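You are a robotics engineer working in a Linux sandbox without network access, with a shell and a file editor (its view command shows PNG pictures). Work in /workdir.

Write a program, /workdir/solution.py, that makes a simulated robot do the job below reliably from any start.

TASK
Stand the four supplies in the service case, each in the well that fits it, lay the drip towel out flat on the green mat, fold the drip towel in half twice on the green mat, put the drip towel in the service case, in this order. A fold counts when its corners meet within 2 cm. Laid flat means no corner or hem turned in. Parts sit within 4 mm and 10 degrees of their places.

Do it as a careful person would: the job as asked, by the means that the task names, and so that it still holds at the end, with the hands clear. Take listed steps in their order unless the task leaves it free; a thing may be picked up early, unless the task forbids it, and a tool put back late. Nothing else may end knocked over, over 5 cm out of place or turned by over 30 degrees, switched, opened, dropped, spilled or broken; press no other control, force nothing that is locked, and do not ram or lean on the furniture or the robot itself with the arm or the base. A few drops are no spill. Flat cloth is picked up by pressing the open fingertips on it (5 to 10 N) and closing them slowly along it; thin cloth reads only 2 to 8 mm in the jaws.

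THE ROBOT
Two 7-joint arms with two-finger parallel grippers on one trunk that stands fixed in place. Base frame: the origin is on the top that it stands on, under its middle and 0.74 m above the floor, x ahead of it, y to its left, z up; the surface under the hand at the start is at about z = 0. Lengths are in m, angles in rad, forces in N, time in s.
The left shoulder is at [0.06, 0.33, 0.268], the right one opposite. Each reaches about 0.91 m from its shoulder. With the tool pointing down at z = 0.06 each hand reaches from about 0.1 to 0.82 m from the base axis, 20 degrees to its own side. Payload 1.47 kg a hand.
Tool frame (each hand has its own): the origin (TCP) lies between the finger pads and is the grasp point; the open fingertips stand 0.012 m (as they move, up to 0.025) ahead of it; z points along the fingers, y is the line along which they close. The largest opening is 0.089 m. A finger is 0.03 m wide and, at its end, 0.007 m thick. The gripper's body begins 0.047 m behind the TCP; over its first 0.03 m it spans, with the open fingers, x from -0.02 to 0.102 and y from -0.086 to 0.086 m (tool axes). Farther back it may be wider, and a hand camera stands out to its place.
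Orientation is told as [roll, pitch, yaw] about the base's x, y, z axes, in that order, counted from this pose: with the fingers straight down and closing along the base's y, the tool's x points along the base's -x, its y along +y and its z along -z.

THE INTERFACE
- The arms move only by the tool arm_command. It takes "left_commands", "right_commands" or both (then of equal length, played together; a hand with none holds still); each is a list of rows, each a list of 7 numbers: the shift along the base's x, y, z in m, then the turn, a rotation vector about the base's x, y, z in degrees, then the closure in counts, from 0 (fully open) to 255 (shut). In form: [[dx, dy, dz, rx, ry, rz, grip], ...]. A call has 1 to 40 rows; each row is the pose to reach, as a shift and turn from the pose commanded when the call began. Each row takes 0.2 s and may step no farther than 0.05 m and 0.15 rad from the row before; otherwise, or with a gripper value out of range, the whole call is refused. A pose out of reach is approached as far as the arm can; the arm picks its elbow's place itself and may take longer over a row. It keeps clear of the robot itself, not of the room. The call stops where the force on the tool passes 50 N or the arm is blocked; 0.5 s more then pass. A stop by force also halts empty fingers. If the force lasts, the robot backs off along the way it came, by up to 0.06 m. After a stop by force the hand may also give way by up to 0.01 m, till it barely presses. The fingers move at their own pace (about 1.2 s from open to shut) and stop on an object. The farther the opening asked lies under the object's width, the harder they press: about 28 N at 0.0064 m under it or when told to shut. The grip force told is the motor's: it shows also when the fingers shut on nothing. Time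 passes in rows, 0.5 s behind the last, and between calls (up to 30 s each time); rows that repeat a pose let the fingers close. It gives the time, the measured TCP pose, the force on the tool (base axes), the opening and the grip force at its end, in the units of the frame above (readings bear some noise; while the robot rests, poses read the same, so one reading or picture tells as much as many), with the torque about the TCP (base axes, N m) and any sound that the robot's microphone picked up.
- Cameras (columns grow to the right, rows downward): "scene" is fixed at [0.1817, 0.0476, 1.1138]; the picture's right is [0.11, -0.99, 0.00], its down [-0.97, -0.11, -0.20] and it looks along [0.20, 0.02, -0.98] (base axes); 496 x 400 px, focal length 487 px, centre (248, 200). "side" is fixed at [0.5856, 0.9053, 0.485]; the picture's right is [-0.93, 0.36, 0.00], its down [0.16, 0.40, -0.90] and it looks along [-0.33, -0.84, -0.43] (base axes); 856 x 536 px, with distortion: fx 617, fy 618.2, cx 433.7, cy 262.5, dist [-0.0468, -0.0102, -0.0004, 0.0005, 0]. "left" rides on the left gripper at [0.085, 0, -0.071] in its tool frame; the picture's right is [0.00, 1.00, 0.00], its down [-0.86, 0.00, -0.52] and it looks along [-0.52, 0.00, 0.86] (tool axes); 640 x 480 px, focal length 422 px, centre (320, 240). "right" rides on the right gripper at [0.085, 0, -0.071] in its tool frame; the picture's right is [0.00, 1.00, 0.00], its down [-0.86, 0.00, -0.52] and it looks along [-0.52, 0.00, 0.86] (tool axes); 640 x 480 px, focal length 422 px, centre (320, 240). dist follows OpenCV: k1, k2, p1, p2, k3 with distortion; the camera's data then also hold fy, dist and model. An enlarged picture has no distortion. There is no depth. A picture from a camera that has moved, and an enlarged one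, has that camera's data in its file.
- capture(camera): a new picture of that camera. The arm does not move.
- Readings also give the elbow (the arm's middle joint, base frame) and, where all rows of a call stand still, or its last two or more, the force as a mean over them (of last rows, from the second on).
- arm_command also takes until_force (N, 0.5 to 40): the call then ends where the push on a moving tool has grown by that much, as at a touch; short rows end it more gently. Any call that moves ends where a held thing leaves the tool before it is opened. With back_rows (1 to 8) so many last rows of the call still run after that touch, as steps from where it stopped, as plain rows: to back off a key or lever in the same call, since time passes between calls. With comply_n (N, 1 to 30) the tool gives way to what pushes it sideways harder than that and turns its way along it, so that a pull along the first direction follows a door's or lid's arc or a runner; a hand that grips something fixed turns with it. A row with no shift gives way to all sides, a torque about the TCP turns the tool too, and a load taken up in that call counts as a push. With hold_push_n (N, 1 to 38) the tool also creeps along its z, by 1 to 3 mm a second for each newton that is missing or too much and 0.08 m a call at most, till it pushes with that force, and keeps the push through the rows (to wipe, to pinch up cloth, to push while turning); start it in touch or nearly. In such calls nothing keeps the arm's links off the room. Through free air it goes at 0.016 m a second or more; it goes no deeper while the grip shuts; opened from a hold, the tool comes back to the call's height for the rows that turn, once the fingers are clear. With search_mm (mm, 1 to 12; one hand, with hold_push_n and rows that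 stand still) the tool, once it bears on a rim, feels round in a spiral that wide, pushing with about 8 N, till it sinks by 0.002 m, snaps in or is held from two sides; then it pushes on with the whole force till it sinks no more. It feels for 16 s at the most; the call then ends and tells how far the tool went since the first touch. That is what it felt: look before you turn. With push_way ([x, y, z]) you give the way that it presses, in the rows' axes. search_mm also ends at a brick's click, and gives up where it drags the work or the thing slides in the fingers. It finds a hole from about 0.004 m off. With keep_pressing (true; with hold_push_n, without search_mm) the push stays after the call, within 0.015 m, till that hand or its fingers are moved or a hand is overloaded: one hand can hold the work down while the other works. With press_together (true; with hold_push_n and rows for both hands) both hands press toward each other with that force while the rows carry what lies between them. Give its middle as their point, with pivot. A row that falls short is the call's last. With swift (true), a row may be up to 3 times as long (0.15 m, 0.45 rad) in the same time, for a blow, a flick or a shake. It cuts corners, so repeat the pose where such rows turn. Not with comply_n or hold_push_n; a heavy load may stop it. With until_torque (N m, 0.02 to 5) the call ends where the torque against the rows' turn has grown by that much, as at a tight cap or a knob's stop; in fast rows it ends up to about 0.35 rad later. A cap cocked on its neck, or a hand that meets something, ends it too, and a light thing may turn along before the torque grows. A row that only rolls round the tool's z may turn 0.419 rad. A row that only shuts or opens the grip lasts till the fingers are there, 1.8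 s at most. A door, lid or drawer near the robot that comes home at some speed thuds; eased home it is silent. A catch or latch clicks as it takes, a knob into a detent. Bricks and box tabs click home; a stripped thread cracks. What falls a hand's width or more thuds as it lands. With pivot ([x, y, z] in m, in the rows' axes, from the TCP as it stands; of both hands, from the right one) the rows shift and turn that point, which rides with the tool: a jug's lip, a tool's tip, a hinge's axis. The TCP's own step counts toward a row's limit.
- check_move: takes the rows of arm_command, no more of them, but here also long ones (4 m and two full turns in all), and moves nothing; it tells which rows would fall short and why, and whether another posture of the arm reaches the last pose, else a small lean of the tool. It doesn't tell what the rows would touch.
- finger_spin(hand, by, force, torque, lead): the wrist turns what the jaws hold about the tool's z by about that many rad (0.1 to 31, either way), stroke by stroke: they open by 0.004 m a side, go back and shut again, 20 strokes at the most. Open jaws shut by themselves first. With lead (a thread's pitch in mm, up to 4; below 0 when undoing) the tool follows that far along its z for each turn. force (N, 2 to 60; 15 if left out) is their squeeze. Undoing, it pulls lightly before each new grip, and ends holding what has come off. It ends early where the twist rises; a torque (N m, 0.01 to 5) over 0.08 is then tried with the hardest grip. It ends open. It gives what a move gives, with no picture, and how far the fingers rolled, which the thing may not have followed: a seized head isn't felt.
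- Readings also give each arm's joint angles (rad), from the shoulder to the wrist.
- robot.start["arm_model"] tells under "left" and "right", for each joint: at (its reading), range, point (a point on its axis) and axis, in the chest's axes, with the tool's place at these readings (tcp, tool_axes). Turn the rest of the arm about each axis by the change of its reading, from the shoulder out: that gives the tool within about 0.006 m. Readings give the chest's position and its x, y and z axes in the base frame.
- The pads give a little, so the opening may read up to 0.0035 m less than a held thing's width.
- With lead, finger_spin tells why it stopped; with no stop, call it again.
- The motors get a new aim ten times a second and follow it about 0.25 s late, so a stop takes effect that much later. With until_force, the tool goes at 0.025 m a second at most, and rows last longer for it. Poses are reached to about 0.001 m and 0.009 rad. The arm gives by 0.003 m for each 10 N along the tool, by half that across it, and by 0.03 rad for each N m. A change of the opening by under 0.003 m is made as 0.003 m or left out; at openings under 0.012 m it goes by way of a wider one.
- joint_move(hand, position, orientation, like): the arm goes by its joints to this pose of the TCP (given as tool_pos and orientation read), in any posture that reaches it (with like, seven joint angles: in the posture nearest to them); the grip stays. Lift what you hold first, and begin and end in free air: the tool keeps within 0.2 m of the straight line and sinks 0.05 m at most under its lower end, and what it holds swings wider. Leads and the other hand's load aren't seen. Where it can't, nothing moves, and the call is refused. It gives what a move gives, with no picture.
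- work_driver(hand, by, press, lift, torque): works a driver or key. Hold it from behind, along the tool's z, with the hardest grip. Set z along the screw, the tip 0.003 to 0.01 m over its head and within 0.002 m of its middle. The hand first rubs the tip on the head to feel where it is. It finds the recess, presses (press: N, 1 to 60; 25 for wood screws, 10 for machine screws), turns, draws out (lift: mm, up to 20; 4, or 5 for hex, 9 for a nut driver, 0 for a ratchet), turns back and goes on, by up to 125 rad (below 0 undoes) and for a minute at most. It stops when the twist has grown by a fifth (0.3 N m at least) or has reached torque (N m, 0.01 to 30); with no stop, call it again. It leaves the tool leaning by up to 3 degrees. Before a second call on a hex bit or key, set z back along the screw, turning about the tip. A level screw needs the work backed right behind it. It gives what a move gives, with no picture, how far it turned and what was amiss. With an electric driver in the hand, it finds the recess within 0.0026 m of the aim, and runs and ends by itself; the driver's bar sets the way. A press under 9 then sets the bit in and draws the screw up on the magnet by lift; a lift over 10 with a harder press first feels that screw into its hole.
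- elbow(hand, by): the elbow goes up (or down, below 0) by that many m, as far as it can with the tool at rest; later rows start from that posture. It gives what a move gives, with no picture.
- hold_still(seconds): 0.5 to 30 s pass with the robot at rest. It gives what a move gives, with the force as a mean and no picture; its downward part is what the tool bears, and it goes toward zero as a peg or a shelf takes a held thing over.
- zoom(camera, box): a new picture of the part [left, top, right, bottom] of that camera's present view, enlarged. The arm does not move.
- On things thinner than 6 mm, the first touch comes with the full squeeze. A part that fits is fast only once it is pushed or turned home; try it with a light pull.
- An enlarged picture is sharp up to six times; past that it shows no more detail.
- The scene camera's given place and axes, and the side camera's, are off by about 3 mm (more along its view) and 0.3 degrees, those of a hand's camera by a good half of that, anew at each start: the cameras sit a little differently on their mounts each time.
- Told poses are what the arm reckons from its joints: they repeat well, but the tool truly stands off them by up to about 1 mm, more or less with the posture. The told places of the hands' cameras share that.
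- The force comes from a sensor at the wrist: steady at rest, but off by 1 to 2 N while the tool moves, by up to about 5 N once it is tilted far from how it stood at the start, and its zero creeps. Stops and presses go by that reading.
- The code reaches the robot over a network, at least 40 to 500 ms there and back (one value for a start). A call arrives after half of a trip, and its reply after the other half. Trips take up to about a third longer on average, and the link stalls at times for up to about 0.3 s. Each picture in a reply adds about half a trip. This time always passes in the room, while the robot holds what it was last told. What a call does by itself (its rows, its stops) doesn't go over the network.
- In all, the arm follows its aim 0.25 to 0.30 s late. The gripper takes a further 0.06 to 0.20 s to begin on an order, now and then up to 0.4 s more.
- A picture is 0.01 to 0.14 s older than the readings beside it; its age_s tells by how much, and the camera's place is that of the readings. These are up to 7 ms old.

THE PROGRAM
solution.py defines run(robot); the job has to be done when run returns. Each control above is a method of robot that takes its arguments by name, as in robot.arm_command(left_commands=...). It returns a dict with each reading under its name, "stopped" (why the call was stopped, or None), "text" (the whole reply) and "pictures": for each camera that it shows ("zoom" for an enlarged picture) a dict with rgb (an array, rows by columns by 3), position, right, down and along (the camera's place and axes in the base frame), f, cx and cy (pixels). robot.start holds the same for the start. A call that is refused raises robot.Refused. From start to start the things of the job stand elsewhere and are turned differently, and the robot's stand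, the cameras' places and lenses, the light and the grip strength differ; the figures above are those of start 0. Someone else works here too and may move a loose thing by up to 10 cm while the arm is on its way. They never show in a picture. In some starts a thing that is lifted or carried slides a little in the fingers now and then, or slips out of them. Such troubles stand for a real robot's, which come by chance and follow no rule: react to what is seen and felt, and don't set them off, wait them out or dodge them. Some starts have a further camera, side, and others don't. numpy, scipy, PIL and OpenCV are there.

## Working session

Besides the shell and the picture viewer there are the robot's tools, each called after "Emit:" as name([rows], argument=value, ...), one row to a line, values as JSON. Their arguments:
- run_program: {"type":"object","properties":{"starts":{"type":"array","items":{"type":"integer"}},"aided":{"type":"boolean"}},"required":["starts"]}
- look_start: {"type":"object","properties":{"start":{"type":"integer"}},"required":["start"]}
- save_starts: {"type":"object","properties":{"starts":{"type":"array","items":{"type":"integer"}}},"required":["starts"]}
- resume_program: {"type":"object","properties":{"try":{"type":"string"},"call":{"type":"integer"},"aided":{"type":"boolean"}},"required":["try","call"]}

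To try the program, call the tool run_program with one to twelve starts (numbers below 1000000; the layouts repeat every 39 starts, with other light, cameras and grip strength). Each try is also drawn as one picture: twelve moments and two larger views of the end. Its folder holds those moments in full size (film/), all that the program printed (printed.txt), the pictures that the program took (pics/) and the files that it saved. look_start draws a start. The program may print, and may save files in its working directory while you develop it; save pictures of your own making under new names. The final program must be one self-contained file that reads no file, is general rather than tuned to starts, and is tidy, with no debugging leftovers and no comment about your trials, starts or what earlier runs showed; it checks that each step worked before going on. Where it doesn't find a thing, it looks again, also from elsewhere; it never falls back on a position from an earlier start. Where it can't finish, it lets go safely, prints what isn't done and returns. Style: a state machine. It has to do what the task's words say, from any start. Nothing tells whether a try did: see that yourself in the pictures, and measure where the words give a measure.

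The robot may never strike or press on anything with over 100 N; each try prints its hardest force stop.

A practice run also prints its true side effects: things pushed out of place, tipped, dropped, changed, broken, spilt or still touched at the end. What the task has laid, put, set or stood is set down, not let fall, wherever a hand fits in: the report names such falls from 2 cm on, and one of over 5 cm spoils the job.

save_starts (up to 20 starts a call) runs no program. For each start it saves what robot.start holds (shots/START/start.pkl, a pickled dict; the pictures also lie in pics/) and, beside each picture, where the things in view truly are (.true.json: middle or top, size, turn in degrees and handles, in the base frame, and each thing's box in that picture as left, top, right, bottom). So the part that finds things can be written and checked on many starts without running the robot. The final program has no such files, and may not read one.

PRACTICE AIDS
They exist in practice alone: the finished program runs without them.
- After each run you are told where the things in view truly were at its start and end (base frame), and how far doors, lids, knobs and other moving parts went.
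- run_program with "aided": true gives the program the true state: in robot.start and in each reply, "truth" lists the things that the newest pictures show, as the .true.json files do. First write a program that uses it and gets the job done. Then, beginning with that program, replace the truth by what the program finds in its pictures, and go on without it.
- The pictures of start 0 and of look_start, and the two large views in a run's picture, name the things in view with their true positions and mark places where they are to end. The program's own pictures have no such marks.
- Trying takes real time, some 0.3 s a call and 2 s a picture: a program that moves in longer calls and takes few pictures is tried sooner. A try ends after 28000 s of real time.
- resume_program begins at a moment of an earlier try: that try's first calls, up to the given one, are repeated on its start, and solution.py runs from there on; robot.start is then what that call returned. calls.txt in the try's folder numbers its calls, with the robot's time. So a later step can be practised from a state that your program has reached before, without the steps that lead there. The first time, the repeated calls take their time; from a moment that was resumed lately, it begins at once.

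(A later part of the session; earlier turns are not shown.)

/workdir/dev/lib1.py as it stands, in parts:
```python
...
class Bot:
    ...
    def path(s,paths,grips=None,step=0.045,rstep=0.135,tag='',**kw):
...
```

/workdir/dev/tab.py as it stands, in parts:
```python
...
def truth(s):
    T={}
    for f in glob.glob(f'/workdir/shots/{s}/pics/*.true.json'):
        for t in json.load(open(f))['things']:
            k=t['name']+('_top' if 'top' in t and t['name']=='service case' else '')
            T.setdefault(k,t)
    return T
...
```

View /workdir/dev/m0.png

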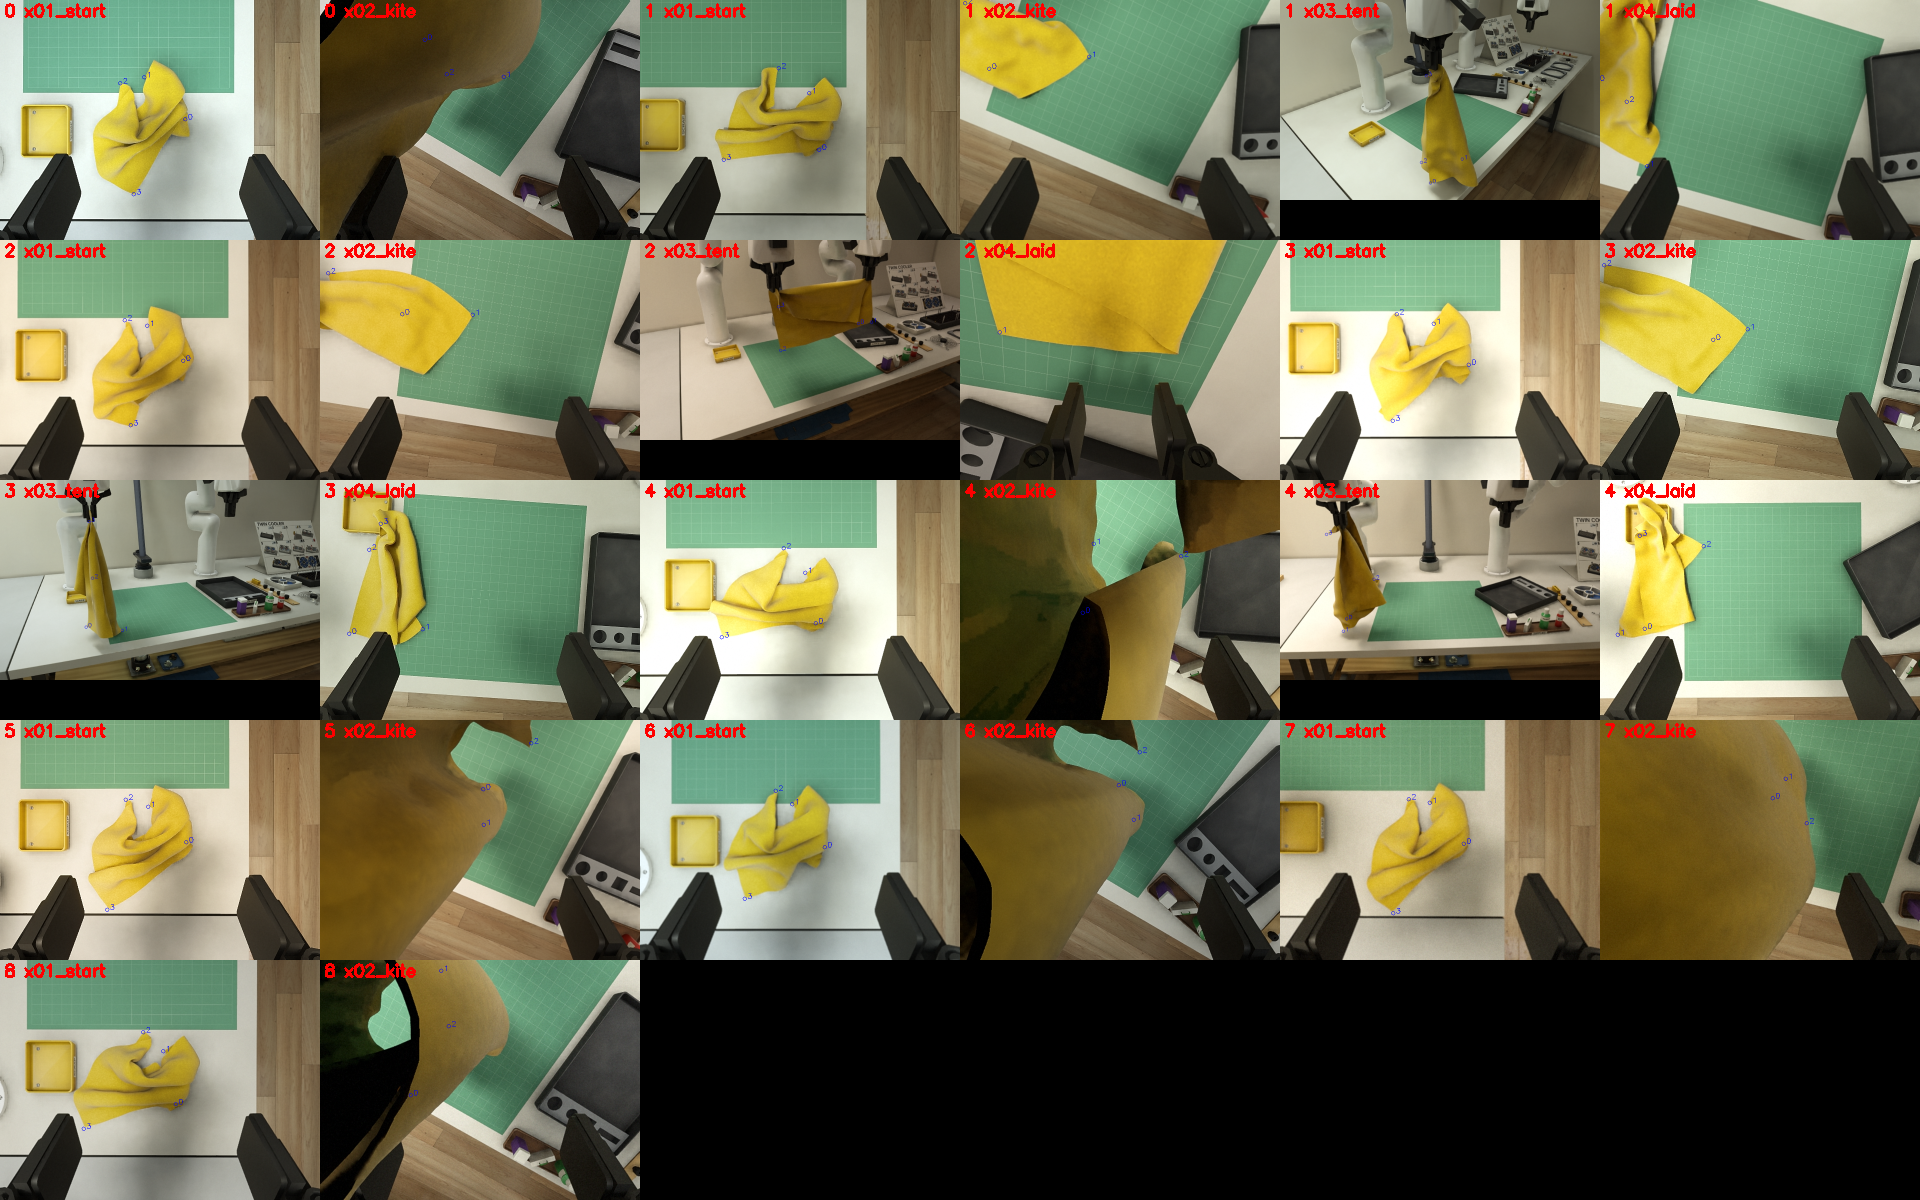

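```bash
mkdir -p /workdir/src; cd /workdir; cat > src/a_geometry.py <<'E'
"""Stands four supplies in a service case, then spreads, folds and stows a drip towel."""
import itertools
from typing import NamedTuple

import cv2
import numpy as np
from scipy import ndimage
from scipy.optimize import least_squares
from scipy.spatial.transform import Rotation

HANDS = ("left", "right")
SIDE = {"left": 1.0, "right": -1.0}
OTHER = {"left": "right", "right": "left"}
UP = np.array([0.0, 0.0, 1.0])


class Setback(Exception):
    """A step did not work; the state machine decides how to go on."""


# ---------------------------------------------------------------- geometry

def vec(*values):
    return np.array(values, float)


def at(point, z):
    return vec(point[0], point[1], z)


def norm(v):
    return float(np.linalg.norm(v))


def unit(v):
    return np.asarray(v, float) / max(norm(v), 1e-9)


def heading(v):
    return float(np.arctan2(v[1], v[0]))


def along(angle):
    return vec(np.cos(angle), np.sin(angle))


def perp(v):
    return vec(-v[1], v[0])


def wrap(angle, period=2 * np.pi):
    return (angle + period / 2) % period - period / 2


def turn(rotvec):
    return Rotation.from_rotvec(rotvec).as_matrix()


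def rotvec_between(start, end):
    return Rotation.from_matrix(end @ start.T).as_rotvec()


FINGERS_DOWN = np.diag([-1.0, 1.0, -1.0])


class Pose(NamedTuple):
    p: np.ndarray
    R: np.ndarray

    def shifted(self, shift):
        return Pose(self.p + shift, self.R)

    def raised(self, height):
        return Pose(self.p + height * UP, self.R)

    def at_height(self, z):
        return Pose(at(self.p, z), self.R)

    def toward(self, other, share):
        spin = turn(share * rotvec_between(self.R, other.R))
        return Pose(self.p + share * (other.p - self.p), spin @ self.R)


def tool(point, yaw, lean=(0.0, 0.0)):
    """Fingers down, closing across `yaw`; the wrist leans along `lean` by its length in rad."""
    tilt = turn(vec(-lean[1], lean[0], 0.0))
    return Pose(np.asarray(point, float), tilt @ turn(yaw * UP) @ FINGERS_DOWN)


def subdivide(paths, step, turn_step=0.14):
    """Cuts the hands' waypoint lists, which are equally long, into rows that run together."""
    rows = {hand: [path[0]] for hand, path in paths.items()}
    for i in range(1, len(next(iter(paths.values())))):
        legs = [(path[i - 1], path[i]) for path in paths.values()]
        count = max(max(norm(b.p - a.p) / step, norm(rotvec_between(a.R, b.R)) / turn_step)
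                    for a, b in legs)
        count = max(1, int(np.ceil(count)))
        for hand, (a, b) in zip(paths, legs):
            rows[hand] += [a.toward(b, k / count) for k in range(1, count + 1)]
    return rows


E
cat > src/b_arm.py <<'E'
# ---------------------------------------------------------------- arm model

# Balls that cover the gripper: x, y, z in the tool frame, and radius.
HAND_BALLS = np.array([
    [0.0, 0.025, -0.005, 0.022], [0.0, -0.025, -0.005, 0.022],
    [0.0, 0.045, -0.065, 0.032], [0.0, -0.045, -0.065, 0.032],
    [0.0, 0.0, -0.11, 0.05], [0.0, 0.0, -0.17, 0.05], [0.0, 0.0, -0.23, 0.055],
    [0.085, 0.0, -0.078, 0.034], [0.055, 0.0, -0.115, 0.03], [-0.055, 0.0, -0.15, 0.03]])
LINK_RADII = vec(0.085, 0.085, 0.075, 0.07, 0.065, 0.065)
BALL_RADII = np.concatenate([HAND_BALLS[:, 3], LINK_RADII])
ELBOW_BALL = len(HAND_BALLS) + 1
BACK_LIMIT = -0.05                # the elbow stays ahead of this x, clear of the wall
CAMERA_POLE = vec(0.03, 0.0)
UNFIT = 1000.0                    # cost of a posture or path that cannot be used


def penalty(margin, wanted):
    """Zero at the wanted margin, one at none, and UNFIT below none."""
    return np.clip(1 - margin / wanted, 0, None) ** 2 + UNFIT * (margin < 0)


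def gap_between(balls_a, balls_b):
    """Least distance between two arms' balls, for each leading index."""
    spans = np.linalg.norm(balls_a[..., :, None, :] - balls_b[..., None, :, :], axis=-1)
    return (spans - BALL_RADII[:, None] - BALL_RADII).min(axis=(-1, -2))


class Arm:
    """Kinematics of one arm, worked for many postures at once."""

    def __init__(self, hand, start):
        model = start["arm_model"][hand]
        origin, axes = np.array(start["chest position"]), np.array(start["chest axes"])
        self.side = SIDE[hand]
        self.zero = np.array(model["at"])
        self.low, self.high = np.array(model["range"]).T
        self.points = origin + np.array(model["point"]) @ axes
        self.axes = np.array([unit(a) for a in np.array(model["axis"]) @ axes])
        self.skews = np.array([np.cross(np.eye(3), a) for a in self.axes])
        self.tcp = origin + np.array(model["tcp"]) @ axes
        self.tool_axes = Rotation.from_matrix((np.array(model["tool_axes"]) @ axes).T).as_matrix()
        self.shoulder = self.points[0]
        self.seeds = np.random.default_rng(0).uniform(self.low, self.high, (90, 7))

    def forward(self, q):
        """Tool places and axes, joint places and Jacobians of the postures q."""
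        R, t = np.tile(np.eye(3), (len(q), 1, 1)), np.zeros((len(q), 3))
        points, axes = [], []
        for i, K in enumerate(self.skews):
            points.append(R @ self.points[i] + t)
            axes.append(R @ self.axes[i])
            angle = (q[:, i] - self.zero[i])[:, None, None]
            R = R @ (np.eye(3) + np.sin(angle) * K + (1 - np.cos(angle)) * (K @ K))
            t = points[-1] - R @ self.points[i]
        p, points, axes = R @ self.tcp + t, np.stack(points, 1), np.stack(axes, 1)
        jacobian = np.concatenate([np.cross(axes, p[:, None] - points), axes], 2)
        return p, R @ self.tool_axes, points, jacobian.transpose(0, 2, 1)

    def approach(self, q, pose, steps):
        """Moves the postures to the pose with least joint motion, as the controller does."""
        for _ in range(steps):
            p, R, _, J = self.forward(q)
            error = np.concatenate([pose.p - p, np.cross(R, pose.R, axis=-2).sum(-1) / 2], 1)
            JT = J.transpose(0, 2, 1)
            dq = (JT @ np.linalg.solve(J @ JT + 1e-4 * np.eye(6), error[..., None]))[..., 0]
            q = q + dq / np.maximum(1, np.abs(dq).max(1, keepdims=True) / 0.6)
        p, R, _, _ = self.forward(q)
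        return q, np.linalg.norm(pose.p - p, axis=1) + 0.1 * np.linalg.norm(pose.R - R, axis=(1, 2))

    def postures(self, pose, now):
        """Postures that reach the pose, some of them near the present one."""
        near = now + np.random.default_rng(1).normal(0, 0.5, (40, 7)) * np.linspace(0, 1, 40)[:, None]
        q, miss = self.approach(np.vstack([near, self.seeds]), pose, 25)
        q = self.low + (q - self.low) % (2 * np.pi)
        return q[(miss < 0.002) & (q < self.high).all(1)]

    def balls(self, q):
        p, R, points, _ = self.forward(q)
        shoulder, elbow, wrist = points[:, 0], points[:, 3], points[:, 5]
        links = [(shoulder + elbow) / 2] + [elbow + s * (wrist - elbow) for s in np.linspace(0, 1, 5)]
        hand = p[:, None] + HAND_BALLS[:, :3] @ R.transpose(0, 2, 1)
        return np.concatenate([hand, np.stack(links, 1)], 1)

    def strain(self, q, balls):
        """How near the postures come to joint stops, the room and the robot's own columns."""
        elbow, links = balls[:, ELBOW_BALL], balls[:, ELBOW_BALL:]
        outer = np.r_[:len(HAND_BALLS), -2, -1]
        cost = penalty(np.minimum(q - self.low, self.high - q).min(1) - 0.04, 0.35)
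        cost += penalty(balls[..., 0].min(1) - BACK_LIMIT, 0.1)
        cost += penalty(links[..., 2].min(1) - 0.17, 0.08)
        cost += 0.3 * penalty(self.side * elbow[:, 1] - 0.05, 0.28)
        cost += 0.3 * penalty(elbow[:, 2] - 0.17, 0.3)
        pole = np.linalg.norm(balls[..., :2] - CAMERA_POLE, axis=2) - BALL_RADII
        cost += penalty(pole.min(1) - 0.05, 0.04)
        for foot in (self.shoulder, self.shoulder * vec(1, -1, 1)):
            offset = balls[:, outer] - foot
            offset[..., 2] = np.maximum(offset[..., 2], 0)
            cost += penalty((np.linalg.norm(offset, axis=2) - BALL_RADII[outer]).min(1) - 0.075, 0.06)
        return cost

    def rehearse(self, q, rows):
        """Cost of running the rows from each posture, and the balls in every row."""
        worst, trail = np.zeros(len(q)), []
        for pose in rows:
            moved, miss = self.approach(q, pose, 2)
            trail.append(self.balls(moved))
            jerk = penalty(0.7 - np.abs(moved - q).max(1), 0.45)
            worst = np.maximum(worst, self.strain(moved, trail[-1]) + jerk + UNFIT * (miss > 0.003))
            q = moved
        return worst, np.stack(trail, 1)

    def transit(self, now, q, other_balls):
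        """Cost of going from the present posture straight to each of the postures q."""
        shares = np.linspace(0, 1, 9)[1:-1]
        ends = self.forward(np.vstack([now, q]))[0]
        cost = np.zeros(len(q))
        for share in shares:
            between = now + share * (q - now)
            balls = self.balls(between)
            tip = balls[:, :2].mean(1)
            stray = np.linalg.norm(tip - (ends[0] + share * (ends[1:] - ends[0])), axis=1)
            sag = np.minimum(ends[0, 2], ends[1:, 2]) - tip[:, 2]
            risk = (self.strain(between, balls) >= UNFIT) | (gap_between(balls, other_balls) < 0)
            cost = np.maximum(cost, 5.0 * (risk | (stray > 0.19) | (sag > 0.04)))
        return cost + 0.05 * np.abs(q - now).sum(1)


E
cat > dev/t.py <<'E'
import sys,pickle,time; sys.path.insert(0,'/workdir/dev')
exec(open('/workdir/src/a_geometry.py').read()+open('/workdir/src/b_arm.py').read())
from tab import truth
np.set_printoptions(precision=2,suppress=True,linewidth=160)
d=pickle.load(open('/workdir/shots/0/start.pkl','rb'))
A=Arm('left',d); now=np.array(d['left_joint angles'])
print(A.forward(now[None])[0],d['left_tool_pos'])
t=time.time()
for z in (0.03,0.16):
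  for r in (0.1,0.12,0.14,0.16,0.18,0.2,0.24):
    out=[]
    for yaw in np.arange(0,360,30):
        P=tool(vec(0.06+r,0.33,z),np.radians(yaw)); q=A.postures(P,now)
        out.append(A.strain(q,A.balls(q)).min() if len(q) else -1)
    print(z,r,np.minimum(out,9))
print(time.time()-t)
for s in range(39):
    T=truth(s); c=T['service case']; y=np.radians(c['yaw']); m=T['green mat']['top']
    W=[np.array(c['centre'][:2])-0.102*along(y+np.pi/2)+k*along(y) for k in(-0.07,0.07)]
    print(s,'m',m[:2],'wells r',np.array([norm(w-vec(.06,.33)) for w in W]),'rR',np.array([norm(w-vec(.06,-.33)) for w in W]),'case ymin-ym %.3f'%(c['centre'][1]-.102*abs(np.sin(y))-.128*abs(np.cos(y))-m[1]))
E
python3 dev/t.py
```

```text
[[0.56 0.35 0.24]] [0.5602, 0.3453, 0.2431]
0.03 0.1 [9. 9. 9. 9. 9. 9. 9. 9. 9. 9. 9. 9.]
0.03 0.12 [9. 9. 9. 9. 9. 9. 9. 9. 9. 9. 9. 9.]
0.03 0.14 [9. 9. 9. 9. 9. 9. 9. 9. 9. 9. 9. 9.]
0.03 0.16 [9.   9.   0.59 0.8  0.58 0.79 1.08 0.75 0.63 0.82 0.58 9.  ]
0.03 0.18 [9.   0.83 0.17 0.3  0.17 0.26 0.48 0.25 0.22 0.29 0.17 0.83]
0.03 0.2 [0.81 0.35 0.01 0.04 0.01 0.05 0.11 0.03 0.01 0.04 0.01 0.37]
0.03 0.24 [0.05 0.   0.   0.   0.   0.   0.   0.   0.   0.   0.   0.  ]
0.16 0.1 [9. 9. 9. 9. 9. 9. 9. 9. 9. 9. 9. 9.]
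0.16 0.12 [9. 9. 9. 9. 9. 9. 9. 9. 9. 9. 9. 9.]
0.16 0.14 [9.   9.   9.   9.   9.   1.03 9.   1.07 9.   9.   9.   9.  ]
0.16 0.16 [9.   9.   0.54 0.76 0.72 0.49 0.98 0.49 0.54 0.95 0.54 9.  ]
0.16 0.18 [9.   0.82 0.16 0.28 0.28 0.15 0.35 0.15 0.16 0.28 0.16 0.84]
0.16 0.2 [0.81 0.35 0.01 0.04 0.06 0.02 0.05 0.01 0.01 0.04 0.01 0.35]
0.16 0.24 [0.05 0.   0.   0.   0.03 0.   0.   0.   0.   0.   0.   0.  ]
4.293596982955933
0 m [0.37, 0.015] wells r [0.16 0.19] rR [0.74 0.62] case ymin-ym 0.206
1 m [0.37, -0.185] wells r [0.41 0.31] rR [0.59 0.66] case ymin-ym 0.184
2 m [0.37, -0.035] wells r [0.33 0.35] rR [0.64 0.77] case ymin-ym 0.224
3 m [0.37, -0.035] wells r [0.41 0.4 ] rR [0.68 0.8 ] case ymin-ym 0.223
4 m [0.37, 0.015] wells r [0.31 0.17] rR [0.84 0.74] case ymin-ym 0.162
5 m [0.37, 0.065] wells r [0.4  0.42] rR [0.76 0.88] case ymin-ym 0.223
6 m [0.37, 0.015] wells r [0.37 0.39] rR [0.68 0.81] case ymin-ym 0.196
7 m [0.37, 0.065] wells r [0.4  0.42] rR [0.76 0.88] case ymin-ym 0.223
8 m [0.37, 0.015] wells r [0.4 0.4] rR [0.72 0.84] case ymin-ym 0.223
9 m [0.37, -0.035] wells r [0.18 0.18] rR [0.76 0.62] case ymin-ym 0.273
10 m [0.37, -0.035] wells r [0.27 0.15] rR [0.76 0.65] case ymin-ym 0.131
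11 m [0.37, 0.015] wells r [0.4 0.4] rR [0.72 0.84] case ymin-ym 0.223
12 m [0.37, 0.015] wells r [0.37 0.36] rR [0.69 0.81] case ymin-ym 0.196
13 m [0.37, -0.085] wells r [0.18 0.32] rR [0.55 0.5 ] case ymin-ym 0.155
14 m [0.37, 0.015] wells r [0.22 0.18] rR [0.81 0.67] case ymin-ym 0.270
15 m [0.37, 0.015] wells r [0.4 0.4] rR [0.72 0.84] case ymin-ym 0.223
16 m [0.37, -0.085] wells r [0.43 0.4 ] rR [0.64 0.75] case ymin-ym 0.223
17 m [0.37, -0.085] wells r [0.38 0.27] rR [0.68 0.73] case ymin-ym 0.150
18 m [0.37, -0.085] wells r [0.37 0.29] rR [0.65 0.73] case ymin-ym 0.167
19 m [0.37, 0.015] wells r [0.35 0.36] rR [0.69 0.81] case ymin-ym 0.217
20 m [0.32, 0.065] wells r [0.35 0.37] rR [0.74 0.86] case ymin-ym 0.223
21 m [0.37, 0.015] wells r [0.35 0.36] rR [0.72 0.84] case ymin-ym 0.243
22 m [0.37, -0.035] wells r [0.41 0.4 ] rR [0.68 0.8 ] case ymin-ym 0.223
23 m [0.37, 0.015] wells r [0.38 0.4 ] rR [0.72 0.85] case ymin-ym 0.237
24 m [0.37, 0.015] wells r [0.37 0.28] rR [0.77 0.81] case ymin-ym 0.136
25 m [0.37, 0.015] wells r [0.32 0.2 ] rR [0.8  0.78] case ymin-ym 0.159
26 m [0.37, -0.185] wells r [0.39 0.31] rR [0.54 0.64] case ymin-ym 0.216
27 m [0.37, 0.015] wells r [0.29 0.15] rR [0.82 0.73] case ymin-ym 0.148
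28 m [0.37, 0.015] wells r [0.4  0.34] rR [0.76 0.83] case ymin-ym 0.147
29 m [0.37, 0.065] wells r [0.18 0.18] rR [0.78 0.66] case ymin-ym 0.202
30 m [0.37, 0.015] wells r [0.42 0.3 ] rR [0.88 0.83] case ymin-ym 0.208
31 m [0.37, -0.085] wells r [0.35 0.35] rR [0.59 0.73] case ymin-ym 0.219
32 m [0.37, -0.185] wells r [0.41 0.36] rR [0.45 0.58] case ymin-ym 0.172
33 m [0.37, 0.065] wells r [0.33 0.23] rR [0.83 0.82] case ymin-ym 0.140
34 m [0.37, 0.015] wells r [0.36 0.39] rR [0.68 0.81] case ymin-ym 0.196
35 m [0.37, 0.015] wells r [0.21 0.14] rR [0.78 0.64] case ymin-ym 0.152
36 m [0.37, 0.065] wells r [0.35 0.39] rR [0.74 0.87] case ymin-ym 0.216
37 m [0.37, 0.015] wells r [0.39 0.3 ] rR [0.79 0.82] case ymin-ym 0.138
38 m [0.32, 0.065] wells r [0.24 0.17] rR [0.86 0.72] case ymin-ym 0.274
```

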